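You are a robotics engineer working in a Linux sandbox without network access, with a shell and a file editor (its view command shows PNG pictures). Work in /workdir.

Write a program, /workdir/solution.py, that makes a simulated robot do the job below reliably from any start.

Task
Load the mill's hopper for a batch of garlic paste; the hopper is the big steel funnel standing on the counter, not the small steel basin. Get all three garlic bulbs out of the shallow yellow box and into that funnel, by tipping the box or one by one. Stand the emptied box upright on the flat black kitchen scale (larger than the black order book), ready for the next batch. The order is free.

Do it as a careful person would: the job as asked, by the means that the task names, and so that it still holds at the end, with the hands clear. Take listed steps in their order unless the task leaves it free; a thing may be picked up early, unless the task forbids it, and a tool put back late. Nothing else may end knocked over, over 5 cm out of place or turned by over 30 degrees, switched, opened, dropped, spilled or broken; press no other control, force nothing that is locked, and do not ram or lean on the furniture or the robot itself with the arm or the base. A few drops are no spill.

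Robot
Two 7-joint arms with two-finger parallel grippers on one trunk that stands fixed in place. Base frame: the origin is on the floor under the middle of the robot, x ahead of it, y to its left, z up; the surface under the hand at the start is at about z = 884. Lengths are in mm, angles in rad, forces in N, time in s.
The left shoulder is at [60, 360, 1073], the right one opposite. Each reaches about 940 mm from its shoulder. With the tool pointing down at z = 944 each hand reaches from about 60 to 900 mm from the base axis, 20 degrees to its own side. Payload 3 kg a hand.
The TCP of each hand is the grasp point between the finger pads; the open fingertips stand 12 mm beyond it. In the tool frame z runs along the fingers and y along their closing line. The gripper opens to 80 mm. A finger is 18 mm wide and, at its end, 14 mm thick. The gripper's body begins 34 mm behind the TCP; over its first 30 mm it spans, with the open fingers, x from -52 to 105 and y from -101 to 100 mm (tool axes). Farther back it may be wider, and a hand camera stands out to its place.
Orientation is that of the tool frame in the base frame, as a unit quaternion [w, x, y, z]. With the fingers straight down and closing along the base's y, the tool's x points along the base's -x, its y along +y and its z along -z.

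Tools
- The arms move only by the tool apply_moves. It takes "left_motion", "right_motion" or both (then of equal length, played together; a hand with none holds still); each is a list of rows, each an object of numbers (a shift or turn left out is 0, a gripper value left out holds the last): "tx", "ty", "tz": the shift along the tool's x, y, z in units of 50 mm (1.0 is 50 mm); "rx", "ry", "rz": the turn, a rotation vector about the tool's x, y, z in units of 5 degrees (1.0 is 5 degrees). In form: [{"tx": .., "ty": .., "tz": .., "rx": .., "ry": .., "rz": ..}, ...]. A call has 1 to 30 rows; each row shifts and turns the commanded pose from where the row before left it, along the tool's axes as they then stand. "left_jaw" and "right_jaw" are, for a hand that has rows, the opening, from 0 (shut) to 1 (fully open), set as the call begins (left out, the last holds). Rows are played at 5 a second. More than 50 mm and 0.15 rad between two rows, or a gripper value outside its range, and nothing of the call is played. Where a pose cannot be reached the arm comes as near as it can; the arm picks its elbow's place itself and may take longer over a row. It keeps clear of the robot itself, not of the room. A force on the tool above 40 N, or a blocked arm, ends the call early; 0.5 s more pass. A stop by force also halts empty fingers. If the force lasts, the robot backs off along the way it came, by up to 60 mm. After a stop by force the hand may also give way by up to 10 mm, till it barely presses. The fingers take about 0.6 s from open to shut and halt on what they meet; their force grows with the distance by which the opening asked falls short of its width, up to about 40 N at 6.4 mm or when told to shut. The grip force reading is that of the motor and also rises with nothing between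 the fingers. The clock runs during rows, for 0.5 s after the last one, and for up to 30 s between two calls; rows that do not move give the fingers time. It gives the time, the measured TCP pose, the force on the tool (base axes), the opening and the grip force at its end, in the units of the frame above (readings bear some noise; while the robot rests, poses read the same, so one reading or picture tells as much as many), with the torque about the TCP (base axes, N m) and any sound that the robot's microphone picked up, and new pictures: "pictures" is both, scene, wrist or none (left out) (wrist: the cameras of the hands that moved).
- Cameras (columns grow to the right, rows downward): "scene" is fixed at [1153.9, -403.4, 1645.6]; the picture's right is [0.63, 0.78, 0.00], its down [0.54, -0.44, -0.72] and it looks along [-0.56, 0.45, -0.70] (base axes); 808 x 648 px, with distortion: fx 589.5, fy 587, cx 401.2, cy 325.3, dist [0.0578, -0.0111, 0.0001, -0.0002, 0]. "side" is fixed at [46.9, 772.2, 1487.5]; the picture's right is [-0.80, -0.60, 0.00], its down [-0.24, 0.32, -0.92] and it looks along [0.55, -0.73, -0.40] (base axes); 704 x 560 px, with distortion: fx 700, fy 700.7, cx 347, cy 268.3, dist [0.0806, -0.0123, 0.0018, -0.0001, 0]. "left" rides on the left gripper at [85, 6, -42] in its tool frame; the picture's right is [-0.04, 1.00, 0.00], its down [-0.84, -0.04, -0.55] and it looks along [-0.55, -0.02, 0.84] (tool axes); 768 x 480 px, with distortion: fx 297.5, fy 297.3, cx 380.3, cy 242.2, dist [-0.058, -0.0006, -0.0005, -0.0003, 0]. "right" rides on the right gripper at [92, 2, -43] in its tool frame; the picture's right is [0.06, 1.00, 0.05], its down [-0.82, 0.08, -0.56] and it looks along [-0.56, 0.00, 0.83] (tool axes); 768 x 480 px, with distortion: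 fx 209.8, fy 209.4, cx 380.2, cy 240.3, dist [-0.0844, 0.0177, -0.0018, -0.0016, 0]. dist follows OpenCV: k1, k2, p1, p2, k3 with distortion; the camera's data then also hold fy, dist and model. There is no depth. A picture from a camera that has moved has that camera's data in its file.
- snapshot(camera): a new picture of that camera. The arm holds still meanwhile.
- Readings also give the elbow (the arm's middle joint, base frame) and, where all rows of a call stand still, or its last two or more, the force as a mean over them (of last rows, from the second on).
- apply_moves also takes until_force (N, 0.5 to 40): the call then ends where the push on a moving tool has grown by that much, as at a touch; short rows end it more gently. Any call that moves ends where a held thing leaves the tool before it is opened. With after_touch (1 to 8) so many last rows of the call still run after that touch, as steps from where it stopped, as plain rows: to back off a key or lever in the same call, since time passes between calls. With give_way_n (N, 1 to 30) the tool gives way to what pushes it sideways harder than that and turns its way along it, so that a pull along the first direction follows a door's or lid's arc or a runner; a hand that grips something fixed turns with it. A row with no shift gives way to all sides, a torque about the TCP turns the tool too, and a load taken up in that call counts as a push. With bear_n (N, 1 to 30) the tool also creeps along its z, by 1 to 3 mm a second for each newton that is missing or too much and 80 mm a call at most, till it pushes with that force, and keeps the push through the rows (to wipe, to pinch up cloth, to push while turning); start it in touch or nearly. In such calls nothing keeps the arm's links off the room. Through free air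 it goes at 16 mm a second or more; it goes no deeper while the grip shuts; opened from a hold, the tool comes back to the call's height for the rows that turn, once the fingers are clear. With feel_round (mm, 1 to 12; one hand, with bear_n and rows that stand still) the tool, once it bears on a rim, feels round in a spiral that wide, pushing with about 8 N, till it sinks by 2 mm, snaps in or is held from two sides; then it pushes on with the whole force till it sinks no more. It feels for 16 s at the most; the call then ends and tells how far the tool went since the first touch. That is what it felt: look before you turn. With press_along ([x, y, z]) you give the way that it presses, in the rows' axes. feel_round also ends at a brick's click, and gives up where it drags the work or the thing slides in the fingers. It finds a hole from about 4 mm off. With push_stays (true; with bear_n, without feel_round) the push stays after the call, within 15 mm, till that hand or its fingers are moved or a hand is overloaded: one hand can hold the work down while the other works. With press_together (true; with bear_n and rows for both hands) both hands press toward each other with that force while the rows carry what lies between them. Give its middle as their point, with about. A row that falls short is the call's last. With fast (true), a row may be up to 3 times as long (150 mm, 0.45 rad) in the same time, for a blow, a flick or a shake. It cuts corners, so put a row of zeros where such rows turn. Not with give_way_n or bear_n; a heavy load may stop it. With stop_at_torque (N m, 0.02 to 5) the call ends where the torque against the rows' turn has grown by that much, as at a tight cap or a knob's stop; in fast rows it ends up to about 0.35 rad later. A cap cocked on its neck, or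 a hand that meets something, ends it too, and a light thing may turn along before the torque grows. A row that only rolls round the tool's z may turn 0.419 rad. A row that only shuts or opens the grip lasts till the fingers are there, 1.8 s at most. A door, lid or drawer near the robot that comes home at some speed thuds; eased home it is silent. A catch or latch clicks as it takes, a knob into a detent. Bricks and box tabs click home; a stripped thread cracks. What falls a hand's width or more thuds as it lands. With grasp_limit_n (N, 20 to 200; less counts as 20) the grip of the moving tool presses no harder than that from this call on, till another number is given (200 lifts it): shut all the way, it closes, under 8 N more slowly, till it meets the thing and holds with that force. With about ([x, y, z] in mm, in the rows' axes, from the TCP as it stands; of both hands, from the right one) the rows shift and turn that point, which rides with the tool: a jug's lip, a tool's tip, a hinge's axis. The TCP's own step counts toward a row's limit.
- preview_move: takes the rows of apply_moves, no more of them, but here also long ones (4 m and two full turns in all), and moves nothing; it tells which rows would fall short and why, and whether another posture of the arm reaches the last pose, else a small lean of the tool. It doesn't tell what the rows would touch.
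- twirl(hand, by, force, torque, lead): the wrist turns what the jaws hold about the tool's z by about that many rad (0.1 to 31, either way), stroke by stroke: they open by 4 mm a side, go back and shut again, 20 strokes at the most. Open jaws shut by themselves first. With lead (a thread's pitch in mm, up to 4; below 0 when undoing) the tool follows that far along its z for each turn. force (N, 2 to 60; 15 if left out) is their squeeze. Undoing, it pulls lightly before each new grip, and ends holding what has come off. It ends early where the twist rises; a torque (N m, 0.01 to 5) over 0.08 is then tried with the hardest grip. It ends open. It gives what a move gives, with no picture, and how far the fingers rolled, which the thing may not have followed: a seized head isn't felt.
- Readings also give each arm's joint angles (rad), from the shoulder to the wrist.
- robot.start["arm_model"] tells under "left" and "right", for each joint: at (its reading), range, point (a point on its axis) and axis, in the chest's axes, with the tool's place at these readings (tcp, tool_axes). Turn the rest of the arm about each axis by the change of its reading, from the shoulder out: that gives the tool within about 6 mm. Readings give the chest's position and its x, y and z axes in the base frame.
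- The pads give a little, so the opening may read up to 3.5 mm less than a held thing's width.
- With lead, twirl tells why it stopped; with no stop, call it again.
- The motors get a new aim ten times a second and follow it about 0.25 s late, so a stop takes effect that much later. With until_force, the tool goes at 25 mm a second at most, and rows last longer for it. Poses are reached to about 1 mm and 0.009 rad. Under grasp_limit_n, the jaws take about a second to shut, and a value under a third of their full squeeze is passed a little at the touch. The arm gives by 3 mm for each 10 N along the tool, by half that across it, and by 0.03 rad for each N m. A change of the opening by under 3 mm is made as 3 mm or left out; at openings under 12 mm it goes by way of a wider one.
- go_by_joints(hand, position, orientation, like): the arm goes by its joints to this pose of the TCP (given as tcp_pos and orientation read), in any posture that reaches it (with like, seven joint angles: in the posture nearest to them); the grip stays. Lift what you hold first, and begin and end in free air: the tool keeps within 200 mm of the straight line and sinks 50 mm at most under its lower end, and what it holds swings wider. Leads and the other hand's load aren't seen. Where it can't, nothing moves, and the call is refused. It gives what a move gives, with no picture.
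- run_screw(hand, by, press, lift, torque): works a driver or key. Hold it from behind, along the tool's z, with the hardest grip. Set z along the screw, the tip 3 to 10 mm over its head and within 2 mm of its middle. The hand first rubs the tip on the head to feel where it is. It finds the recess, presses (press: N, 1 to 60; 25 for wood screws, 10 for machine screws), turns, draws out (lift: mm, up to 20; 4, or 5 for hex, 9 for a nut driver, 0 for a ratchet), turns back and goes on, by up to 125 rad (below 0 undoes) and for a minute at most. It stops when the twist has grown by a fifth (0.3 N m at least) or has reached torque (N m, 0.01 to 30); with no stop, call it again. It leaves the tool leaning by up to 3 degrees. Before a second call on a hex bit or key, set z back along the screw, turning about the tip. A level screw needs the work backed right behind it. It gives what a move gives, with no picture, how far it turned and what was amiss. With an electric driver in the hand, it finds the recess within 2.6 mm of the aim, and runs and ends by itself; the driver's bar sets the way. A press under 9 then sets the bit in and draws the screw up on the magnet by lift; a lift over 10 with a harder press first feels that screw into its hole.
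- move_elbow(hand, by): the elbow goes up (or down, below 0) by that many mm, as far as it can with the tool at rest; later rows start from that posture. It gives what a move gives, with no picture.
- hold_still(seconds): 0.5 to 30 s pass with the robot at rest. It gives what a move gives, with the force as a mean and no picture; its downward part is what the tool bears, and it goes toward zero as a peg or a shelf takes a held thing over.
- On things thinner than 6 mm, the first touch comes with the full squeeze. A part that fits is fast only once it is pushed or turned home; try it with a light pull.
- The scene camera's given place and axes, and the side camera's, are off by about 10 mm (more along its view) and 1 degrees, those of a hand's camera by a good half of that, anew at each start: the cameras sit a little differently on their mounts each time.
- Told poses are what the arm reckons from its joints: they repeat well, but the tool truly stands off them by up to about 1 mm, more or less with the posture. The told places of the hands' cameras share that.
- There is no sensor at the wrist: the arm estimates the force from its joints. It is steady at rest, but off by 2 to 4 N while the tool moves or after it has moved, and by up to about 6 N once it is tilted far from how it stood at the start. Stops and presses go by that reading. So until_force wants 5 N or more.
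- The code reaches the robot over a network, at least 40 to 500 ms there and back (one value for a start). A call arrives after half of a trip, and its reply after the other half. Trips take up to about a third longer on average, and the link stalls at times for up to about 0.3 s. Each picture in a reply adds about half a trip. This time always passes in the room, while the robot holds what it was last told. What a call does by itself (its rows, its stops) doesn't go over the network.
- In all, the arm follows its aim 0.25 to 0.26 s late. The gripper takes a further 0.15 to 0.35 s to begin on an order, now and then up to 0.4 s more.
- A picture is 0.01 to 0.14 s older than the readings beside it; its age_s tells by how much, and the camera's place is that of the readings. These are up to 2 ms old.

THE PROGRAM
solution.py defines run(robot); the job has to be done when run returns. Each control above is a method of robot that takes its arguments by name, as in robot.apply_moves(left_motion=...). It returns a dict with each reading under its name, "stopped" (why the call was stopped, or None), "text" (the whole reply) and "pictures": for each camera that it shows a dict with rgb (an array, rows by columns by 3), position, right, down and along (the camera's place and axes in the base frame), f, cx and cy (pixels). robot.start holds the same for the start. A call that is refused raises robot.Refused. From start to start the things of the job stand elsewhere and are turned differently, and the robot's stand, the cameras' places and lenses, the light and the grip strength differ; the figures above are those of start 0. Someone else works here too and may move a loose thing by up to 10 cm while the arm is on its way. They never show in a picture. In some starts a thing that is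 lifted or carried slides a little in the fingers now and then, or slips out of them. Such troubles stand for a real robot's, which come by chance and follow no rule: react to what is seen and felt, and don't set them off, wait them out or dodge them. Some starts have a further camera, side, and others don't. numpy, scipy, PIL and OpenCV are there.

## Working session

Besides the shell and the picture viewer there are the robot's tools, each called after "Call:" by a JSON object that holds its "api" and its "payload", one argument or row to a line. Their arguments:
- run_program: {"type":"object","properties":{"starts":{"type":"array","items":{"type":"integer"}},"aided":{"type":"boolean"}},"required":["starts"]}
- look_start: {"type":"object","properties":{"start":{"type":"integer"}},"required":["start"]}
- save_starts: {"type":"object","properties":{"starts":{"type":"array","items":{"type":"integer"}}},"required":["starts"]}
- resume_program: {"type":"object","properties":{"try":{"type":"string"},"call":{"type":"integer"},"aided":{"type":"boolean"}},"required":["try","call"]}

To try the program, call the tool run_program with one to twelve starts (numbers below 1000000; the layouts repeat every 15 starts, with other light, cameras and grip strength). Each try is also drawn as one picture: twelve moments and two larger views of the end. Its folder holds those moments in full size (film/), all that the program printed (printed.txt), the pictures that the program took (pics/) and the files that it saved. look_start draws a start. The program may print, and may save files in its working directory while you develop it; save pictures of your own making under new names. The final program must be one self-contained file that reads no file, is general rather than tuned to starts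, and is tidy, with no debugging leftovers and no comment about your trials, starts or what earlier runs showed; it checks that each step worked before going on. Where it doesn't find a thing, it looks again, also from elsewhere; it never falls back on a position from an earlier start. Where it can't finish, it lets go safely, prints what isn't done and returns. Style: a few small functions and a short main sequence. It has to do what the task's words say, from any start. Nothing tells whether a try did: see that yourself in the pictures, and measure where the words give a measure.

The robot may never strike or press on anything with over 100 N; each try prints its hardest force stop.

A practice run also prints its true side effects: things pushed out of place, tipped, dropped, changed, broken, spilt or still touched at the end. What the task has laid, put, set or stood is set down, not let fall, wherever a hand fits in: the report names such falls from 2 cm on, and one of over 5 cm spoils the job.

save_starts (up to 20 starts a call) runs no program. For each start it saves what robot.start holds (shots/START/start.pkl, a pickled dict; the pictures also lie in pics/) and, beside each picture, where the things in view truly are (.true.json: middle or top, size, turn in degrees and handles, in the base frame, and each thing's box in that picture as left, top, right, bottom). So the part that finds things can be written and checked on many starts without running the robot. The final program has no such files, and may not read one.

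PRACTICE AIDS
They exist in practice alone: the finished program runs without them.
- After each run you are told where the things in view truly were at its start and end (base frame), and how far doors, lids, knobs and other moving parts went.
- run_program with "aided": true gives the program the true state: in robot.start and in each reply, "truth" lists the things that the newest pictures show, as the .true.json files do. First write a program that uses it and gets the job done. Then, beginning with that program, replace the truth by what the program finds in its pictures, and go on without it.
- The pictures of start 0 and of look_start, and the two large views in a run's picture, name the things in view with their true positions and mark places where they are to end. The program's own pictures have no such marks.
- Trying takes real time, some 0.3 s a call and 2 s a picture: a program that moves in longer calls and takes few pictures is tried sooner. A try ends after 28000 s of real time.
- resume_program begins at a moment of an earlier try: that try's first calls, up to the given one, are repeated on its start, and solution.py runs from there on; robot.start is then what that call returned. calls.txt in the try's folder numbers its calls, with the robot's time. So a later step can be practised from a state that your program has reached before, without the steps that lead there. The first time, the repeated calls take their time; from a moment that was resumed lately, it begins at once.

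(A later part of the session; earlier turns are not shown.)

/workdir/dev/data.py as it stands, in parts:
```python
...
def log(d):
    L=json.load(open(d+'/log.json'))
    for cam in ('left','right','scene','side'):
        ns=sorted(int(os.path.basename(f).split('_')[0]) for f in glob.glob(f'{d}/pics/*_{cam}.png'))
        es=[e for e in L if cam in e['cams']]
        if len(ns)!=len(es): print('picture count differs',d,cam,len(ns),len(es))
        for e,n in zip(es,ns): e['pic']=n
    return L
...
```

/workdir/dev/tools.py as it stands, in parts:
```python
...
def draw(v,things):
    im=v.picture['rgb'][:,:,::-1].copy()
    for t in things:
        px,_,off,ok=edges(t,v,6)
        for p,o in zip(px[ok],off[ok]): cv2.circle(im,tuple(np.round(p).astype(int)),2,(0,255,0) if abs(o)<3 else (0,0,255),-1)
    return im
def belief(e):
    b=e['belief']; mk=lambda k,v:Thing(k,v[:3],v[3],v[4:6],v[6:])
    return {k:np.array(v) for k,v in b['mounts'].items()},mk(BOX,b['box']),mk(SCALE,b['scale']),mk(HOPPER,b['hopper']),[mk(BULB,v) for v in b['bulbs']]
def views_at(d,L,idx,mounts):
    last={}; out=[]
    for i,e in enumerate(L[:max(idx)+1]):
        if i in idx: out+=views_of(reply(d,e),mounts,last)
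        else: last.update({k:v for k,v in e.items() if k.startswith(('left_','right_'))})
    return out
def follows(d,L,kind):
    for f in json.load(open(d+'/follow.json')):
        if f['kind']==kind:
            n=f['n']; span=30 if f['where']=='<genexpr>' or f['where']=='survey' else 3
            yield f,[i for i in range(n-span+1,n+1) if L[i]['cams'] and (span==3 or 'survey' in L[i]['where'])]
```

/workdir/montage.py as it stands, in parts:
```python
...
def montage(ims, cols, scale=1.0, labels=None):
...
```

```bash
cd /workdir && cat dev/main.py | sed -n 1,400p
```

```text
"""Put three garlic bulbs into the mill's hopper and stand their box on the scale.

Things are found by matching their outlines with the edges in the pictures.  A survey
of the counter fits the outlines and the cameras' mounts together; each thing is then
looked at again as the hand goes to it.  When a step fails its check, the hand puts
back what it holds and the work goes on from a new survey.

Lengths are in mm, angles in rad.  A hand's pose is (x, y, z, yaw, roll, pitch); the
angles are zero with the fingers straight down and the camera on the robot's side.
"""
from contextlib import suppress
from dataclasses import dataclass
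from itertools import product

import cv2
import numpy as np
from scipy import ndimage
from scipy.optimize import least_squares
from scipy.spatial.transform import Rotation

UP = np.array([0.0, 0.0, 1.0])
DOWN = Rotation.from_euler("y", np.pi)
SIDE = {"left": 1, "right": -1}
BULBS = 3
ATTEMPTS = 7

CELL = 2.5          # grain of the top views in which outlines are searched
SEEN = 0.5          # share of an outline that a picture has to show
MOUNT_DOUBT = np.array([4, 4, 7, 0.007, 0.007, 0.007])      # twice that for a fixed camera

MAX_STRETCH = 703   # from the shoulder to the wrist
MAX_TWIST = 2.55    # of the last joint from the middle of its range
TRAVEL_HEIGHT = 190     # over the counter: above the things on it, below its lamps
SURVEY_HEIGHT = 235
CARRY_HEIGHT = 70       # of the hand that holds the box
SURVEY = [(470, 180, 0, 0.0, -0.35, 0.2), (600, 280, 0, 0.3, -0.2, -0.3),
          (600, 0, 0, 1.0, -0.4, 0.0), (700, 100, 0, -0.3, 0.0, -0.1),
          (680, 200, 0, -1.6, -0.2, -0.2)]      # for the left hand; the right one mirrors them
PARK = (290, 470, 0, -1.2, 0, 0)


class Trouble(Exception):
    """A step has not gone as it should."""


def check(condition, complaint):
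    if not condition:
        raise Trouble(complaint)


def unit(angle):
    return np.stack([np.cos(angle), np.sin(angle), np.zeros_like(angle)], -1)


def normed(vectors):
    return vectors / (np.linalg.norm(vectors, axis=-1, keepdims=True) + 1e-9)


def apart(a, b):
    """Level distance."""
    return np.hypot(a[..., 0] - b[..., 0], a[..., 1] - b[..., 1])


def wrap(angle, period=2 * np.pi):
    return (angle + period / 2) % period - period / 2


def grid(*axes):
    return np.stack(np.meshgrid(*axes, indexing="ij"), -1)


# ---------------------------------------------------------------- things

@dataclass(frozen=True)
class Kind:
    name: str
    round: bool
    half: tuple     # usual half length and half width of the outline
    height: float   # of the outline over the thing's foot
    top: float      # of the whole thing
    mix: tuple      # weights of red, green and blue under which the thing stands out
    doubt: tuple    # how far a fit may readily change each of a Thing's values


BOX = Kind("box", False, (110, 75), 31, 31, (0.5, 0.5, -1), (5, 5, 5, 0.05, 0, 0, 0.03, 0.03))
SCALE = Kind("scale", False, (110, 85), 17, 18, (-0.33,) * 3, (2, 2, 0, 0.03, 0, 0, 0, 0))
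HOPPER = Kind("hopper", True, (84.5, 84.5), 111, 111, (0.33,) * 3, (3, 3, 0, 0, 0, 0, 0, 0))
BULB = Kind("bulb", True, (27, 26), 15, 52, (0, 0, 1), (5, 5, 3, 0, 0, 0, 0, 0))
WALL = 4            # thickness of the box's walls and floor


class Thing:
    """An outline in space: middle, yaw, half length and width, and its slopes along both."""

    def __init__(self, kind, centre, yaw=0.0, half=None, slopes=(0, 0)):
        self.kind = kind
        self.values = np.r_[centre, float(yaw), kind.half if half is None else half, slopes]

    centre = property(lambda self: self.values[:3])
    yaw = property(lambda self: self.values[3])
    half = property(lambda self: self.values[4:6])
    slopes = property(lambda self: self.values[6:])
    foot = property(lambda self: self.values[2] - self.kind.height)

    def moved(self, shift=0.0, turn=0.0):
        return Thing(self.kind, self.centre + shift, self.yaw + turn, self.half, self.slopes)

    def axes(self):
        return unit(self.yaw + np.array([0, np.pi / 2])) + np.outer(self.slopes, UP)

    def outside(self, points):
        """How far points lie outside the outline, seen from above."""
        if self.kind.round:
            return apart(points, self.centre) - self.half.mean()
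        return (abs((points - self.centre)[..., :2] @ self.axes()[:, :2].T) - self.half).max(-1)

    def outline(self, eye=None):
        """Points round the outline, their outward normals and its axis; a bulb's faces the eye."""
        if self.kind.round:
            points = normals = unit(np.arange(48) * np.pi / 24)[:, :2]
        else:
            normals = np.repeat([[1, 0], [0, 1], [-1, 0], [0, -1]], 12, 0)
            along = np.tile(np.linspace(-0.78, 0.78, 12), 4)[:, None]
            points = normals + along * normals[:, ::-1]
        axes = self.axes()
        if self.kind is BULB and eye is not None:
            sight = normed(eye - self.centre)
            level = unit(np.arctan2(sight[0], -sight[1]))
            axes = np.array([level, np.cross(sight, level)])
        return self.centre + (points * self.half) @ axes, normals @ axes, np.cross(*axes)


def along_with(pose, before, after):
    """A pose, or a thing's values, taken along as a thing goes from one place to another."""
    turn = wrap(after.yaw - before.yaw)
    point = after.centre + Rotation.from_euler("z", turn).apply(pose[:3] - before.centre)
    return np.r_[point, pose[3] + turn, pose[4:]]


# ---------------------------------------------------------------- seeing

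def sample(image, pixels):
    return cv2.remap(image, pixels.astype(np.float32), None, cv2.INTER_LINEAR)


def blur(image, sigma):
    return cv2.GaussianBlur(image, (0, 0), sigma)


class View:
    """A picture, its camera and the correction of that camera's mount (shift and turn)."""

    def __init__(self, picture, mount, fingertip=None):
        self.picture, self.mount, self.rgb = picture, mount, picture["rgb"]
        self.eye = np.asarray(picture["position"], float)
        self.axes = np.array([picture["right"], picture["down"], picture["along"]])
        self.lowest = np.inf
        if fingertip is not None:
            _, down, along = self.axes @ (fingertip - self.eye)
            self.lowest = down / along
        colours = self.rgb[::4, ::4].reshape(-1, 3) + 1.0
        self.cast = np.median(colours / colours.mean(1, keepdims=True), 0).astype(np.float32)
        hsv = cv2.cvtColor(blur(self.rgb, 1) / self.cast / 255, cv2.COLOR_RGB2HSV)
        self.yellow = cv2.inRange(hsv, (44, 0.3, 0.15), (76, 1, 2)) // 255
        self.details = {}

    def project(self, points):
        """Pixels of points, and whether they are in the picture and clear of the own fingers."""
        axes = cv2.Rodrigues(self.mount[3:])[0] @ self.axes
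        local = (points - self.eye) @ axes.T + self.mount[:3]
        x, y = np.moveaxis(local[..., :2] / np.maximum(local[..., 2:], 1), -1, 0).clip(-2, 2)
        camera = self.picture
        k1, k2, p1, p2, k3 = camera.get("dist", np.zeros(5))
        r = x * x + y * y
        gain = 1 + r * (k1 + r * (k2 + r * k3)) + 2 * p1 * y + 2 * p2 * x
        u = camera["cx"] + camera["f"] * (x * gain + p2 * r)
        v = camera["cy"] + camera.get("fy", camera["f"]) * (y * gain + p1 * r)
        rows, columns = self.yellow.shape
        inside = (u > 4) & (u < columns - 5) & (v > 4) & (v < rows - 5)
        return np.stack([u, v], -1), inside & (r < 2.8) & (y < self.lowest)

    def read(self, image, points):
        """An image's values at points; zero where these are out of sight."""
        pixels, visible = self.project(points)
        return sample(image, pixels.reshape(len(pixels), -1, 2)).reshape(visible.shape) * visible

    def sight(self, kind, points):
        """Like project, for the outline of a kind: the box may hide the scale."""
        pixels, visible = self.project(points)
        if kind is SCALE:
            visible &= self.read(cv2.dilate(self.yellow, np.ones((9, 9))), points) == 0
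        return pixels, visible

    def detail(self, kind):
        """The picture in a kind's colour mix, without grain, soft shadows and glare."""
        if kind not in self.details:
            mixed = self.rgb @ (np.float32(kind.mix) / self.cast)
            self.details[kind] = blur(mixed, 1) - blur(mixed, 5)
        return self.details[kind]


def edges(thing, view, band):
    """The best edge within band pixels of each outline point.

    Gives the points' pixels and normals, the edges' offsets along these (nan where
    there is none) and which points are in sight.  The near rims of the box and the
    scale don't count as in sight, since they merge with the walls below them.
    """
    points, normals, axis = thing.outline(view.eye)
    pixels, visible = view.sight(thing.kind, points)
    if not thing.kind.round:
        visible &= (normals * (view.eye - points)).sum(1) < 8
    tangent = normed(view.project(points + np.cross(axis, normals))[0] - pixels)[:, None]
    outward = tangent[..., ::-1] * [-1, 1]
    offsets = np.linspace(-band, band, 61)
    line, image = pixels[:, None] + offsets[:, None] * outward, view.detail(thing.kind)
    across = sample(image, line - outward) - sample(image, line + outward)
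    askew = abs(sample(image, line - tangent) - sample(image, line + tangent))
    strength = abs(across) if thing.kind.round else across
    best = (strength * (1 - 0.4 * (offsets / band) ** 2)).argmax(1)
    sharp = (strength - 1.5 * askew)[np.arange(len(best)), best] > 2
    return pixels, outward[:, 0], np.where(visible & sharp, offsets[best], np.nan), visible


def support(thing, views):
    """For each view the share of the outline that lies on edges, best view first."""
    shares = []
    for view in views:
        millimetre = view.picture["f"] / np.linalg.norm(view.eye - thing.centre)
        slack = 1 + millimetre * (3 if thing.kind is BULB else 1)
        _, _, offsets, visible = edges(thing, view, 2.5 * slack)
        shares.append((abs(offsets) < slack).sum() / (visible.sum() + 10))
    return np.sort(shares)[::-1]


def fit(things, views, bands=(10, 4), doubt=None, mounts=None):
    """Draw outlines, and the given camera mounts, onto the edges within ever narrower bands."""
    mounts = mounts or {}
    unknowns = [thing.values for thing in things] + list(mounts.values())
    start = np.concatenate([thing.values for thing in things] + [np.zeros(6) for _ in mounts])
    spread = np.concatenate([doubt or thing.kind.doubt for thing in things]
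                            + [MOUNT_DOUBT * (1 if name in SIDE else 2) for name in mounts]) + 1e-6

    def misfit(change, targets, tolerance):
        parts = np.split(start + change * spread, np.cumsum([len(u) for u in unknowns]))
        for unknown, part in zip(unknowns, parts):
            unknown[:] = part
        gaps = [((view.project(thing.outline(view.eye)[0])[0] - pixels) * outward).sum(1) - offsets
                for thing, view, pixels, outward, offsets in targets]
        gaps = np.nan_to_num(np.ravel(gaps)) / tolerance
        return np.r_[tolerance * np.sign(gaps) * np.sqrt(np.log1p(gaps ** 2)), change]

    for band in bands:
        targets = [(thing, view, *edges(thing, view, band)[:3]) for thing in things for view in views]
        targets = [target for target in targets if np.isfinite(target[-1]).sum() > 5]
        change = (np.concatenate(unknowns) - start) / spread
        result = least_squares(misfit, change, args=(targets, band / 5), max_nfev=10, xtol=1e-3)
        misfit(result.x, targets, 1)


def directions(vectors, kind):
    """Edge directions in a form whose dot product tells how well two agree.

    Steel and garlic may be lighter or darker than their ground, so only the line counts.
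    """
    x, y = vectors[..., 0], vectors[..., 1]
    lines = [x * x - y * y, 2 * x * y]
    return np.stack(lines if kind.round else lines + [2 * x, 2 * y], -1).astype(np.float32)


def top_view(kind, view, cells):
    """The edge directions of a picture, laid onto a level grid of cells."""
    pixels, visible = view.sight(kind, cells)
    fall = -np.stack(np.gradient(blur(sample(view.detail(kind), pixels), 0.7)), -1)
    fall *= (visible / np.sqrt(blur((fall ** 2).sum(-1), 3) + 2))[..., None]
    if not kind.round:
        fall[(normed(fall) * (view.eye - cells)[..., :2]).sum(-1) > 40] = 0
    return blur(directions(fall, kind), 1.5)


def search(thing, views, reach, count=3):
    """The likeliest places of an outline within reach of where it is, fitted, the best first."""
    rim, steps = int(np.hypot(*thing.half) / CELL) + 1, int(reach / CELL)
    span = CELL * np.arange(-steps - rim, steps + rim + 1)
    cells = thing.centre + grid(span, span, [0])[:, :, 0]
    field = sum(top_view(thing.kind, view, cells) for view in views)
    turns = [0] if thing.kind.round else np.arange(-1.5, 1.6, 0.1)
    scores = []
    for turn in turns:
        points, normals, _ = thing.moved(turn=turn).outline()
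        rows, columns, _ = np.round((points - thing.centre) / CELL).astype(int).T + rim
        stencil = np.zeros_like(field[:2 * rim + 1, :2 * rim + 1])
        stencil[rows, columns] = directions(normals, thing.kind)
        scores.append(cv2.matchTemplate(field, stencil, cv2.TM_CCORR))
    best, turn = np.max(scores, 0), np.take(turns, np.argmax(scores, 0))
    peaks = np.argwhere(best == ndimage.maximum_filter(best, 21))
    peaks = peaks[np.argsort(-best[tuple(peaks.T)])[:count]]
    found = [thing.moved(CELL * np.array([i - steps, j - steps, 0]), turn[i, j]) for i, j in peaks]
    for guess in found:
        fit([guess], views)
    return sorted(found, key=lambda guess: -support(guess, views).sum())


def follow(thing, views):
    """A thing as the views show it now: where it was, unless another place fits clearly better."""
    same = thing.moved()
    fit([same], views)
    other = search(thing, views, 35 if thing.kind is BULB else 140, 2)[0]
    lead = 1.7 if thing.kind is SCALE else 1.1
    return other if support(other, views).sum() > lead * support(same, views).sum() else same


def yellow_patch(views):
    """The box's rough place: where the pictures agree on a yellow patch of its shape."""
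    cells = grid(np.arange(150, 1200, 12), np.arange(-700, 700, 12), np.arange(750, 1050, 10))
    looks = np.array([view.read(view.yellow + 1, cells) for view in views])
    votes = np.float32((looks == 2).sum(0) / ((looks > 0).sum(0) + 1))
    span = np.arange(-168, 169, 12)
    around = grid(span, span, [0])[:, :, 0]
    shapes = [Thing(BOX, np.zeros(3), turn) for turn in np.arange(0, np.pi, 0.15)]
    scores = np.array([cv2.filter2D(votes, -1, (box.outside(around) < 0) - 0.4) for box in shapes])
    turn, *cell = np.unravel_index(scores.argmax(), scores.shape)
    return shapes[turn].moved(cells[tuple(cell)] + UP * BOX.height / 3)


def face_display(scale, views):
    """The scale's outline, turned so that its length points at the display and the tare button."""
    patch = (grid(np.linspace(0.7, 0.86, 5), np.linspace(-0.3, 0.3, 9)) * scale.half) @ scale.axes()
    ahead, behind = np.array([[np.median(view.read(view.rgb[..., 1], scale.centre + end * patch))
                               for view in views] for end in (1, -1)])
    votes = np.sign(ahead - behind)[ahead * behind > 0]
    return scale.moved(turn=np.pi * (votes.sum() < 0))


def find_all(views, mounts):
    """Box, scale and hopper, wherever they stand; corrects the cameras' mounts as well."""
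    for mount in mounts.values():
        mount[:] = 0
    box = yellow_patch(views)
    fit([box], views, (50, 25, 12, 6), (30, 30, 30, 0.3, 1, 1, 0, 0), mounts)
    middle = np.array([650, 0, box.foot])
    scale, hopper = (search(Thing(kind, middle + UP * kind.height), views, 560)[0]
                     for kind in (SCALE, HOPPER))
    fit([box, scale, hopper], views, (12, 6, 3), (30, 30, 30, 0.3, 5, 5, 0, 0), mounts)
    for thing in box, scale, hopper:
        likely = np.allclose(thing.half, thing.kind.half, 0.1) and abs(thing.foot - box.foot) < 12
        check(likely and support(thing, views)[2] > SEEN, f"the {thing.kind.name} is not in sight")
    return box, face_display(scale, views), hopper


def find_bulbs(floor, views, reach, count):
    """Pale round things of a bulb's size, within reach of a point on the surface they lie on."""
    core = grid([-8, 0, 8], [-8, 0, 8], [15])
    return [bulb for bulb in search(Thing(BULB, floor + UP * BULB.height), views, reach, count)
            if support(bulb, views)[1] > SEEN
            and all(view.read(view.yellow, bulb.centre + core).mean() < 0.7 for view in views)]


# ---------------------------------------------------------------- moving

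def tool_axes(pose):
    return Rotation.from_euler("ZXY", pose[3:]) * DOWN


def mirrored(hand, pose):
    return np.multiply(pose, [1, SIDE[hand], 1, SIDE[hand], SIDE[hand], 1])


def raised(pose, rise):
    """A pose drawn back along the fingers till it is that much higher."""
    fingers = tool_axes(pose).apply(UP)
    return np.r_[pose[:3] + fingers * rise / fingers[2], pose[3:]]


def from_shoulder(hand, point):
    return point[:3] - [60, 360 * SIDE[hand], 1073]


def bearing(hand, point):
    x, y, _ = from_shoulder(hand, point)
    return np.arctan2(y, x)


def twist(hand, pose):
    return pose[3] - bearing(hand, pose) + SIDE[hand] * np.pi / 4


def untwisted(hand, pose):
    """The same pose, with the yaw counted as the arm's last joint gets there."""
    return np.r_[pose[:3], pose[3] + wrap(twist(hand, pose)) - twist(hand, pose), pose[4:]]


def in_reach(hand, pose):
    """The wrist lies 207 mm behind the TCP and 88 mm off the tool's axis, toward the shoulder."""
    fingers = tool_axes(pose).apply(UP)
    arm = from_shoulder(hand, pose) - 207 * fingers
    stretch = np.hypot(arm @ fingers, np.linalg.norm(np.cross(arm, fingers)) - 88)
    return stretch < MAX_STRETCH and abs(twist(hand, pose)) < MAX_TWIST
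```

```bash
cd /workdir && cat dev/main.py | sed -n 400,800p
```

```text
def leaning(hand, pose):
    """A pose with the fingers leant outward just as far as the arm needs to reach it."""
    outward = bearing(hand, pose) - pose[3]
    poses = [pose + lean * np.array([0, 0, 0, 0, np.sin(outward), -np.cos(outward)])
             for lean in np.arange(0, 0.7, 0.03)]
    return next((leant for leant in poses if in_reach(hand, leant)), pose)


def rows_along(poses, step):
    """Rows for apply_moves that lead through poses by at most step mm, or its like in turn."""
    path = poses[:1]
    for a, b in zip(poses, poses[1:]):
        length = max(np.linalg.norm((b - a)[:3]), 360 * np.linalg.norm((b - a)[3:]))
        path += list(np.linspace(a, b, int(length / step) + 2)[1:])
    rows = []
    for a, b in zip(path, path[1:]):
        back = tool_axes(a).inv()
        row = np.r_[back.apply((b - a)[:3]) / 50, (back * tool_axes(b)).as_rotvec(degrees=True) / 5]
        rows.append(dict(zip(("tx", "ty", "tz", "rx", "ry", "rz"), row.tolist())))
    return rows + [{}]


class Arms:
    """The robot's cameras and its hands, of which one works at a time."""

    def __init__(self, robot):
        self.robot, self.now = robot, robot.start
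        self.mounts = {name: np.zeros(6) for name in robot.start["pictures"]}
        self.fixed_cameras = [name for name in self.mounts if name not in SIDE]
        self.hand = "right"
        self.held = self.taken_at = None
        self.counter = yellow_patch(self.views(robot.start)).foot

    pose = property(lambda self: self.pose_of(self.hand))
    opening = property(lambda self: self.now[f"{self.hand}_opening"])

    def pose_of(self, hand):
        axes = Rotation.from_quat(np.roll(self.now[f"{hand}_orientation"], -1))
        return untwisted(hand, np.r_[self.now[f"{hand}_tcp_pos"], (axes * DOWN.inv()).as_euler("ZXY")])

    def views(self, reply):
        tip = [25, 0, 27] if self.held is BULB else [9, 0, 18]
        tips = {hand: self.pose_of(hand)[:3] + tool_axes(self.pose_of(hand)).apply(tip) for hand in SIDE}
        return [View(picture, self.mounts[name], tips.get(name))
                for name, picture in reply["pictures"].items()]

    def look(self, *cameras):
        cameras = cameras or [self.hand, *self.fixed_cameras]
        return [self.views(self.robot.snapshot(camera=camera))[0] for camera in cameras]

    def play(self, rows, jaw=None, **options):
        """Play rows; gives the reason if they are stopped."""
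        if jaw is not None:
            options[f"{self.hand}_jaw"] = min(jaw / 80, 1)
        for first in range(0, len(rows), 30):
            options[f"{self.hand}_motion"] = rows[first:first + 30]
            try:
                self.now = self.robot.apply_moves(**options)
            except self.robot.Refused as refusal:
                raise Trouble(f"a move was refused: {refusal}") from refusal
            if self.now["stopped"]:
                break
        return self.now["stopped"]

    def move(self, *poses, jaw=None):
        stopped = self.play(rows_along([self.pose, *poses], 22 if self.held else 45), jaw)
        check(not stopped, stopped)
        check(np.linalg.norm((self.pose - poses[-1])[:3]) < 10, "the arm fell short")

    def lower(self, pose):
        """Go gently toward a pose; tells whether something was touched on the way."""
        return bool(self.play(rows_along([self.pose, pose], 4), until_force=7))

    def travel(self, pose, jaw=None, height=TRAVEL_HEIGHT):
        """Go to a safe height and on at it till the hand is over a pose."""
        level = self.counter + (CARRY_HEIGHT if self.held is BOX else height)
        self.move(*(leaning(self.hand, raised(p, level - p[2])) for p in (self.pose, pose)), jaw=jaw)

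    def visit(self, place):
        """Go to a place high over the counter, given as for the left hand."""
        pose = mirrored(self.hand, place)
        pose[2] = self.counter + SURVEY_HEIGHT
        self.travel(pose, height=SURVEY_HEIGHT)

    def use(self, hand):
        if hand != self.hand:
            self.visit(PARK)
            self.hand = hand

    def grip(self, kind, force):
        self.play([{}] * 6, jaw=0, grasp_limit_n=force)
        least, most = (35, 70) if kind is BULB else (1, 3 * WALL)
        check(least < self.opening < most, f"the fingers missed the {kind.name}")
        self.held, self.taken_at = kind, self.pose

    def release(self):
        """Open the fingers a little and draw them out upward."""
        self.held = None
        self.play([{}] * 4, jaw=max(self.opening + 10, 25))
        self.move(raised(self.pose, 25))
        self.travel(self.pose)

    def put_back(self):
        """Return what the hand still holds to where it was taken, and get clear."""
        with suppress(Trouble):
            if self.held and self.opening > 1:
                self.travel(self.taken_at)
                self.move(raised(self.taken_at, 30))
                self.lower(self.taken_at)
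        with suppress(Trouble):
            self.release()


# ---------------------------------------------------------------- the work

class Bench:
    """What is known of the things on the counter."""

    def __init__(self):
        self.box = self.scale = self.hopper = self.first_views = None
        self.bulbs = []     # those that lie outside the hopper
        self.loaded = 0
        self.chance = np.random.default_rng(0)
        self.troubles = 0

    def shift_box(self, box):
        for bulb in self.bulbs:
            if self.box.outside(bulb.centre) < 0:
                bulb.values = along_with(bulb.values, self.box, box)
        self.box = box

    def box_places(self):
        """The box across the scale, either way round, leaving the display and the button free."""
        spot = self.scale.centre - 0.11 * self.scale.half[0] * unit(self.scale.yaw)
        spot[2] = self.scale.foot + SCALE.top + BOX.height
        return [Thing(BOX, spot, self.scale.yaw + turn, self.box.half) for turn in (np.pi / 2, -np.pi / 2)]

    def box_is_placed(self):
        place = self.box_places()[0]
        return (apart(self.box.centre, place.centre) < 10 and abs(self.box.foot - place.foot) < 7
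                and abs(wrap(self.box.yaw - place.yaw, np.pi)) < 0.1 and abs(self.box.slopes).max() < 0.06)

    def undone(self):
        missing = [f"{BULBS - self.loaded} of the bulbs not in the hopper"] * (self.loaded < BULBS)
        return missing + ["the box not on the scale"] * (not (self.box and self.box_is_placed()))

    def clearances(self, pose, jaw, things):
        """The room between each thing and the open hand, at a pose."""
        fingers = grid([-9, 9], np.outer([-1, 1], [jaw / 2, jaw / 2 + 14]).ravel(), [12])
        body = grid(np.linspace(-52, 105, 7), np.linspace(-101, 101, 9), [-34, -90])
        points = pose[:3] + tool_axes(pose).apply(np.r_[fingers.reshape(-1, 3), body.reshape(-1, 3)])
        rooms = [points[:, 2].min() - self.scale.foot]
        for thing in things:
            beside, over = thing.outside(points), points[:, 2] - thing.foot - thing.kind.top
            if thing.kind is HOPPER:
                beside -= 0.4 * over
            if thing.kind is BOX and thing.outside(pose[:3]) < 0:
                beside = -beside - WALL
            rooms.append(np.maximum(beside, over).min())
        return np.array(rooms)

    def cheapest(self, options, complaint):
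        """The option with the least cost; after troubles chance has a say, to try other ways."""
        check(options, complaint)
        return min(options, key=lambda option: option[0] + 2 * self.troubles * self.chance.random())[1:]


def crowding(rooms):
    return (np.maximum(8 - rooms, 0) ** 2).sum()


def survey(arms, bench):
    """Look over the counter with all cameras, each time from other places, and find the things."""
    views = []
    for hand in SIDE:
        arms.use(hand)
        for place in SURVEY:
            aside = bench.chance.uniform(-1, 1, 6) * [50, 50, 0, 0.3, 0, 0] * (bench.troubles > 0)
            arms.visit(place + aside)
            views += arms.look(hand)
    arms.visit(PARK)
    views += arms.look(*SIDE, *arms.fixed_cameras)
    if bench.box is None:
        bench.first_views = views = views + arms.views(arms.robot.start)
        bench.box, bench.scale, bench.hopper = find_all(views, arms.mounts)
        arms.counter = bench.box.foot
    else:
        rough = yellow_patch(views)
        box = Thing(BOX, rough.centre, rough.yaw, bench.box.half)
        fit([box], views, (30, 15))
        bench.box, bench.scale, bench.hopper = (follow(t, views) for t in (box, bench.scale, bench.hopper))
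        check(support(bench.box, views)[1] > SEEN, "the box is not in sight")
    bench.bulbs = loose_bulbs(bench, views)
    bench.loaded = min(bench.loaded, BULBS - len(bench.bulbs))


def loose_bulbs(bench, views):
    """The bulbs in the box, and any that have come to lie elsewhere since the first survey."""
    floor = bench.box.centre + UP * (WALL - BOX.height)
    bulbs = [bulb for bulb in find_bulbs(floor, views, 115, 6) if bench.box.outside(bulb.centre) < 0]
    for rise in (0, 12, 24) if bench.troubles and len(bulbs) < BULBS else ():
        for bulb in find_bulbs(np.array([650, 0, bench.scale.foot + rise]), views, 560, 6):
            if (support(bulb, bench.first_views)[1] < SEEN and apart(bulb.centre, bench.hopper.centre) > 55
                    and all(other.outside(bulb.centre) > 10 for other in bulbs)):
                bulbs.append(bulb)
    return bulbs[:BULBS]


def approach(arms, thing, grasp, jaw):
    """Bring the open fingers down round a thing, looking at it twice on the way."""
    arms.travel(grasp, jaw)
    for rise in 65, 35:
        views = arms.look()
        seen = follow(thing, views)
        check(support(seen, views)[0] > SEEN, f"the {thing.kind.name} is not in sight")
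        check(apart(seen.centre, thing.centre) < 15 and abs(seen.yaw - thing.yaw) < 0.1,
              f"the {thing.kind.name} has moved")
        seen.values[2] = thing.values[2]
        grasp, thing = along_with(grasp, thing, seen), seen
        arms.move(raised(grasp, rise))
    arms.lower(grasp)
    check(arms.pose[2] < grasp[2] + 8, f"the hand met something over the {thing.kind.name}")
    return thing


def drop_pose(bench, hand):
    """Where the next bulb is let go: beside the others, as deep as the hand's body allows."""
    ahead, depth = ((0, 29), (18, 29), (-24, 19))[min(bench.loaded, 2)]
    yaw = bearing(hand, bench.hopper.centre)
    pose = leaning(hand, np.r_[bench.hopper.centre + ahead * unit(yaw), yaw, 0, 0])
    pose[2] += bench.hopper.half[0] * np.tan(abs(pose[5])) - depth
    return pose


def bulb_grasps(bench, bulb):
    """The ways to take a bulb, as (cost, hand, pose, jaw), with a hand that reaches the hopper."""
    floor = max(bench.scale.foot, bulb.foot - 8)
    if bench.box.outside(bulb.centre) < 0:
        floor = bench.box.foot + WALL + bench.box.slopes @ bench.box.axes() @ (bulb.centre - bench.box.centre)
    around = [bench.box, bench.scale, bench.hopper] + [other for other in bench.bulbs if other is not bulb]
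    drops = {hand: drop_pose(bench, hand) for hand in SIDE}
    hands = [hand for hand in SIDE if in_reach(hand, leaning(hand, drops[hand]))]
    options = []
    for pitch, (jaw, aside) in product((0, -0.2, 0.2, -0.4, 0.4), ((72, 0), (61, 0), (61, 12), (61, -12))):
        price = 100 * abs(pitch) + 72 - jaw + 2 * abs(aside)
        if any(option[0] < price for option in options):
            continue
        for hand, yaw in product(hands, bench.box.yaw + np.arange(32) * np.pi / 16):
            pose = untwisted(hand, np.r_[(bulb.centre + aside * unit(yaw))[:2], floor + 25, yaw, 0, pitch])
            rooms = bench.clearances(pose, jaw, around)
            if in_reach(hand, pose) and rooms.min() > -3:
                effort = 100 * abs(drops[hand][5]) + abs(pose[3] - drops[hand][3])
                options.append((price + effort + crowding(rooms), hand, pose, jaw))
    return options


def load_bulb(arms, bench):
    """Take the bulb that is easiest to get and let it go inside the hopper."""
    options = [(*option, bulb) for bulb in bench.bulbs for option in bulb_grasps(bench, bulb)]
    hand, grasp, jaw, bulb = bench.cheapest(options, "no hand can get a bulb to the hopper")
    arms.use(hand)
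    approach(arms, bulb, grasp, jaw)
    arms.grip(BULB, force=20)
    for _ in range(3):
        arms.travel(drop_pose(bench, hand))
        views = arms.look()
        before, bench.hopper = bench.hopper, follow(bench.hopper, views)
        if apart(before.centre, bench.hopper.centre) < 10:
            break
    check(support(bench.hopper, views)[0] > SEEN, "the hopper is not in sight")
    drop = drop_pose(bench, hand)
    arms.move(raised(drop, 30))
    arms.lower(drop)
    check(arms.opening > 35, "the bulb slipped out")
    arms.release()
    bench.bulbs.remove(bulb)
    bench.loaded += 1
    views = arms.look()
    hopper = follow(bench.hopper, views)
    check(support(hopper, views)[0] > SEEN and apart(hopper.centre, bench.hopper.centre) < 25,
          "the hopper has not stayed under the bulb")


def box_grasps(bench):
    """The ways to take the box by a long wall onto the scale, as (cost, hand, pose, turn)."""
    box, options = bench.box, []
    for hand, wall, along, flip, pitch, place in product(
            SIDE, (1, -1), (0, 30, -30), (0, np.pi), (0, 0.15, -0.15), bench.box_places()):
        point = box.centre + [along, wall * (box.half[1] - WALL / 2)] @ box.axes() - 4 * UP
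        grasp = untwisted(hand, np.r_[point, box.yaw + flip, 0, pitch])
        way = np.linspace(grasp, along_with(grasp, box, place), 5)
        if all(in_reach(hand, pose) for pose in way):
            rooms = np.concatenate([bench.clearances(grasp, 30, bench.bulbs)]
                                   + [bench.clearances(pose, 30, [bench.hopper]) for pose in way])
            cramp = max(0, 330 - np.hypot(*from_shoulder(hand, way[-1])[:2]))
            strain = max(0, max(np.hypot(*from_shoulder(hand, pose)[:2]) for pose in way) - 740)
            turn = way[-1, 3] - grasp[3]
            effort = 10 * abs(turn) + 3 * max(abs(twist(hand, pose)) for pose in way) + (cramp + strain) / 2
            options.append((crowding(rooms) + effort + abs(along) + 300 * abs(pitch), hand, grasp, turn))
    return options


def place_box(arms, bench):
    """Carry the box low onto the scale, set it down by touch and see from above how it stands."""
    hand, grasp, turn = bench.cheapest(box_grasps(bench), "no hand can get the box to the scale")
    arms.use(hand)
    bench.shift_box(approach(arms, bench.box, grasp, jaw=30))
    arms.grip(BOX, force=200)
    for _ in range(3):
        place = min(bench.box_places(), key=lambda place: abs(wrap(place.yaw - bench.box.yaw - turn)))
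        goal = along_with(arms.taken_at, bench.box, place)
        arms.travel(goal)
        scale = follow(bench.scale, arms.look())
        if apart(scale.centre, bench.scale.centre) < 15:
            break
        bench.scale = scale
    check(arms.lower(raised(goal, -12)) and arms.opening > 1, "the box has not come to rest on the scale")
    arms.release()
    bench.shift_box(place)
    inspect_box(arms, bench)


def inspect_box(arms, bench):
    """See from right above that the box stands level in its place on the scale."""
    yaw = bearing(arms.hand, bench.box.centre)
    yaw += wrap(bench.box.yaw - yaw, np.pi)
    arms.travel(np.r_[bench.box.centre + 10 * unit(yaw), yaw, 0, 0])
    views = arms.look()
    bench.shift_box(follow(bench.box, views))
    scale = follow(bench.scale, views)
    if apart(scale.centre, bench.scale.centre) > 15:
        bench.scale = scale
    check(bench.box_is_placed(), "the box does not stand in its place")


def work(arms, bench):
    survey(arms, bench)
    handy = all(any(pose[5] == 0 and cost < 40 for cost, _, pose, _ in bulb_grasps(bench, bulb))
                for bulb in bench.bulbs)
    if not handy and not bench.box_is_placed():
        place_box(arms, bench)
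    while bench.bulbs:
        load_bulb(arms, bench)
    if bench.box_is_placed():
        inspect_box(arms, bench)
    else:
        place_box(arms, bench)
    check(bench.loaded == BULBS, "a bulb is not in sight")


def run(robot):
    arms, bench = Arms(robot), Bench()
    while bench.troubles < ATTEMPTS:
        try:
            work(arms, bench)
            break
        except Trouble as trouble:
            print("Trouble:", trouble)
            bench.troubles += 1
            if arms.held is BULB and arms.opening < 1 and bench.hopper.outside(arms.pose) < 0:
                bench.loaded += 1
            arms.put_back()
    with suppress(Trouble):
        arms.visit(PARK)
    print("Not done: " + ", ".join(bench.undone()) if bench.undone() else "Done.")
```

```bash
cd /workdir && cat dev/wrap.py dev/tools.py dev/data.py dev/t14.py dev/rep.py; ls runs
```

```text
# ---- development wrapper: logs every call's readings, truth and the program's beliefs ----
import json as _json, traceback as _tb, time as _time
_seen={}
for _c in (Arms,Bench):
    def _mk(c,i=_c.__init__):
        def __init__(s,*a): _seen[c.__name__]=s; i(s,*a)
        c.__init__=__init__
    _mk(_c)
def _belief():
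    b,a=_seen.get('Bench'),_seen.get('Arms')
    if not b or b.box is None: return None
    return dict(box=b.box.values.tolist(),scale=b.scale.values.tolist(),hopper=b.hopper.values.tolist(),bulbs=[x.values.tolist() for x in b.bulbs],loaded=b.loaded,
                mounts={k:v.tolist() for k,v in a.mounts.items()},held=a.held.name if a.held else None)
class _Logged:
    hook=None
    def __init__(s, robot):
        s._r=robot; s.start=robot.start; s.Refused=robot.Refused; s.n=0; s.log=[]; s._add('start',{},robot.start)
    def _add(s,name,kw,r):
        e={k:v for k,v in r.items() if k not in('pictures','arm_model','text')}
        e.update(n=s.n,call=name,cams=list(r.get('pictures') or {}),where=[f.name for f in _tb.extract_stack() if not f.name.startswith('_')][-8:],
                 kw={k:(len(v) if k.endswith('motion') else v) for k,v in kw.items()},belief=_belief(),cpu=_time.process_time())
        s.log.append(e)
    def __getattr__(s,name):
        f=getattr(s._r,name)
        def _g(**kw):
            s.n+=1
            r=_Logged.hook(s,name,kw) if _Logged.hook else None
            if r is None: r=f(**kw)
            s._add(name,kw,r); return r
        return _g
_follows=[]; _follow=follow; _search=search
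def search(*a,**k):
    r=_search(*a,**k); _seen['found']=r; return r
def follow(thing,views):
    r=_follow(thing,views); o=_seen['found'][0]
    _follows.append(dict(n=_seen['L'].n,kind=thing.kind.name,where=_tb.extract_stack()[-2].name,before=thing.values.tolist(),after=r.values.tolist(),other=o.values.tolist(),jumped=r is o,
        sup=[float(support(r,[v])[0]) for v in views],sup_other=[float(support(o,[v])[0]) for v in views]))
    return r
_run=run
def run(robot):
    _seen.clear(); L=_seen['L']=_Logged(robot)
    try: _run(L)
    finally: _json.dump(_follows,open('follow.json','w')); _json.dump(L.log,open('log.json','w'),default=lambda o:o.tolist() if hasattr(o,'tolist') else str(o))
from data import *; from main import *; import time,sys
sys.path.append('/workdir'); from montage import montage
np.set_printoptions(suppress=True,precision=1,linewidth=200)
NAME={'box':'yellow food box','scale':'kitchen scale','hopper':'mill hopper'}
def tq(T,kind):
    t=T[NAME[kind.name]][0]
    return Thing(kind,[*t['centre'][:2],t['foot_top_z'][0]+kind.height],np.radians(t['yaw']-90))
def err(a,T):
    e=(a.values-tq(T,a.kind).values)[:6]; e[3]=0 if a.kind.round else np.degrees(wrap(e[3],np.pi*(2 if a.kind.name=='scale' else 1))); return e
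def views_of(r,mounts,last):
    last.update({k:v for k,v in r.items() if k.startswith(('left_','right_'))})
    out=[]
    for c,p in r['pictures'].items():
        hid=None
        if c in SIDE:
            hold=35<last[c+'_opening']<60 and last[c+'_gripper_force']>5
            hid=np.array(last[c+'_tcp_pos'])+Rotation.from_quat(last[c+'_orientation'],scalar_first=True).apply([25,0,27] if hold else [9,0,18])
        out.append(View(p,mounts.setdefault(c,np.zeros(6)),hid)); out[-1].name=c
    return out
def draw(v,things):
    im=v.picture['rgb'][:,:,::-1].copy()
    for t in things:
        px,_,off,ok=edges(t,v,6)
        for p,o in zip(px[ok],off[ok]): cv2.circle(im,tuple(np.round(p).astype(int)),2,(0,255,0) if abs(o)<3 else (0,0,255),-1)
    return im
def belief(e):
    b=e['belief']; mk=lambda k,v:Thing(k,v[:3],v[3],v[4:6],v[6:])
    return {k:np.array(v) for k,v in b['mounts'].items()},mk(BOX,b['box']),mk(SCALE,b['scale']),mk(HOPPER,b['hopper']),[mk(BULB,v) for v in b['bulbs']]
def views_at(d,L,idx,mounts):
    last={}; out=[]
    for i,e in enumerate(L[:max(idx)+1]):
        if i in idx: out+=views_of(reply(d,e),mounts,last)
        else: last.update({k:v for k,v in e.items() if k.startswith(('left_','right_'))})
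    return out
def follows(d,L,kind):
    for f in json.load(open(d+'/follow.json')):
        if f['kind']==kind:
            n=f['n']; span=30 if f['where']=='<genexpr>' or f['where']=='survey' else 3
            yield f,[i for i in range(n-span+1,n+1) if L[i]['cams'] and (span==3 or 'survey' in L[i]['where'])]
import json,glob,cv2,numpy as np,pickle,os
def picture(d,n,cam):
    p=json.load(open(f'{d}/pics/{n:03d}_{cam}.json'))
    p={k:(np.array(v,float) if isinstance(v,list) else v) for k,v in p.items()}
    p['rgb']=cv2.imread(f'{d}/pics/{n:03d}_{cam}.png')[:,:,::-1].copy()
    return p
def log(d):
    L=json.load(open(d+'/log.json'))
    for cam in ('left','right','scene','side'):
        ns=sorted(int(os.path.basename(f).split('_')[0]) for f in glob.glob(f'{d}/pics/*_{cam}.png'))
        es=[e for e in L if cam in e['cams']]
        if len(ns)!=len(es): print('picture count differs',d,cam,len(ns),len(es))
        for e,n in zip(es,ns): e['pic']=n
    return L
def reply(d,e):
    r=dict(e); r['pictures']={c:picture(d,e['pic'],c) for c in e['cams']}; return r
def truth(entries):
    T={}
    for e in entries:
        U={}
        for t in e.get('truth',[]): U.setdefault(t['name'],[]).append(t)
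        T.update(U)
    return T
RUNS=sorted(glob.glob('/workdir/runs/00[34]_start*'),key=lambda d:int(d.split('start')[-1]))
from tools import *
import main
def mk(r,h,inset):
    def outline(self,eye=None):
        turns = 1j ** np.arange(4)[:, None]
        core = (turns * (1 + 1j * np.r_[np.linspace(-1, 1, 9), 1, 1, 1])).ravel().view(float).reshape(-1,2)
        n = (turns * np.exp(1j * np.pi / 8 * np.r_[np.zeros(9), 1, 2, 3])).ravel().view(float).reshape(-1,2)
        ax=self.axes(); p=self.centre+(core*(self.half-r)+r*n)@ax; N=n@ax
        near=(N*(eye-p)).sum(1)>0; mk.near=near
        return p-near[:,None]*(UP*h+N*inset),N,UP
    return outline
src=open('main.py').read(); a=src.index('def edges'); b=src.index('def support')
exec(src[a:b].replace("    if not thing.kind.round:\n        visible &= (normals * (view.eye - points)).sum(1) < 8\n",""))
data=[]
for d in sorted(glob.glob('../runs/008*'))[::2]:
    L=log(d); mounts,box,scale,hop,_=belief(L[28]); data.append((scale,views_at(d,L,range(28),mounts)))
corner=np.tile(np.arange(12)>=9,4)
for r,h in ((10,5),(15,9),(18,12),(21,15),(24,17),(28,20)):
    Thing.outline=mk(r,h,0); C=[];N=[];F=[]
    for s,V in data:
        for v in V:
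            mm=v.picture['f']/np.linalg.norm(v.eye-s.centre); _,_,o,vis=edges(s,v,6); o=o/(1+mm)
            C+=list(o[vis&corner&~mk.near]); N+=list(o[vis&~corner&mk.near]); F+=list(o[vis&~corner&~mk.near])
    print(r,h,*[f'{np.mean(np.abs(x)<1):.2f} med {np.nanmedian(x):.2f} |' for x in (C,N,F)])
from tools import *
np.set_printoptions(precision=2)
d=sys.argv[1]; L=log(d); prev=None
for i,e in enumerate(L):
    b=e.get('belief')
    if b and b!=prev and 'truth' in e:
        T=truth(L[:i+1]); th={k.name:Thing(k,b[k.name][:3],b[k.name][3],b[k.name][4:6]) for k in (BOX,SCALE,HOPPER)}
        print(i,e['where'][-5:-2],*[err(a,T).round(1) for a in th.values()],np.round(b['box'][6:],2),len(b['bulbs']))
        if not prev: print({k:np.round(v,3).tolist() for k,v in b['mounts'].items()})
    prev=b or prev
002_start0
003_start1
003_start2
003_start3
003_start4
003_start5
003_start6
004_start10
004_start11
004_start12
004_start13
004_start14
004_start15
004_start18
004_start7
004_start8
004_start9
006_start0
007_start0
007_start3
008_start1
008_start10
008_start11
008_start12
008_start13
008_start2
008_start4
008_start5
008_start6
008_start7
008_start8
008_start9
```

```bash
cd /workdir/dev && cat > t15.py <<'E'
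from tools import *
ims=[];lab=[]
for d in ['../runs/008_start6','../runs/008_start2','../runs/008_start11']:
    L=log(d)
    for f,idx in follows(d,L,'scale'):
        if len(idx)>4: continue
        mounts,box,scale,hop,_=belief(L[idx[-1]])
        V=views_at(d,L,idx,mounts)
        print(d,f['where'],idx,np.round(f['sup'],2),np.round(f['sup_other'],2),f['jumped'])
        for v in V[:1]:
            ims.append(draw(v,[scale])); lab.append(f"{d[-7:]} {f['where']} {v.name}")
cv2.imwrite('../v/sc1.png',montage(ims,3,0.75,lab))
E
python t15.py
```

```text
../runs/008_start6 place_box [82, 83, 84] [0.4 0.  0.2] [0.1 0.1 0.3] False
../runs/008_start6 inspect_box [90, 91, 92] [0.5 0.  0.4] [0.5 0.  0.4] False
../runs/008_start6 inspect_box [164, 165, 166] [0.7 0.  0.5] [0.7 0.  0.5] False
../runs/008_start2 place_box [40, 41, 42] [0.3 0.1 0.1] [0.1 0.2 0. ] False
../runs/008_start2 inspect_box [48, 49, 50] [0.6 0.1 0. ] [0.6 0.1 0. ] False
../runs/008_start2 inspect_box [124, 125, 126] [0.6 0.1 0.1] [0.1 0.3 0.2] False
../runs/008_start11 place_box [110, 111, 112] [0.3 0.1 0. ] [0.  0.3 0.1] False
../runs/008_start11 inspect_box [118, 119, 120] [0.7 0.5 0. ] [0.7 0.5 0. ] False
```

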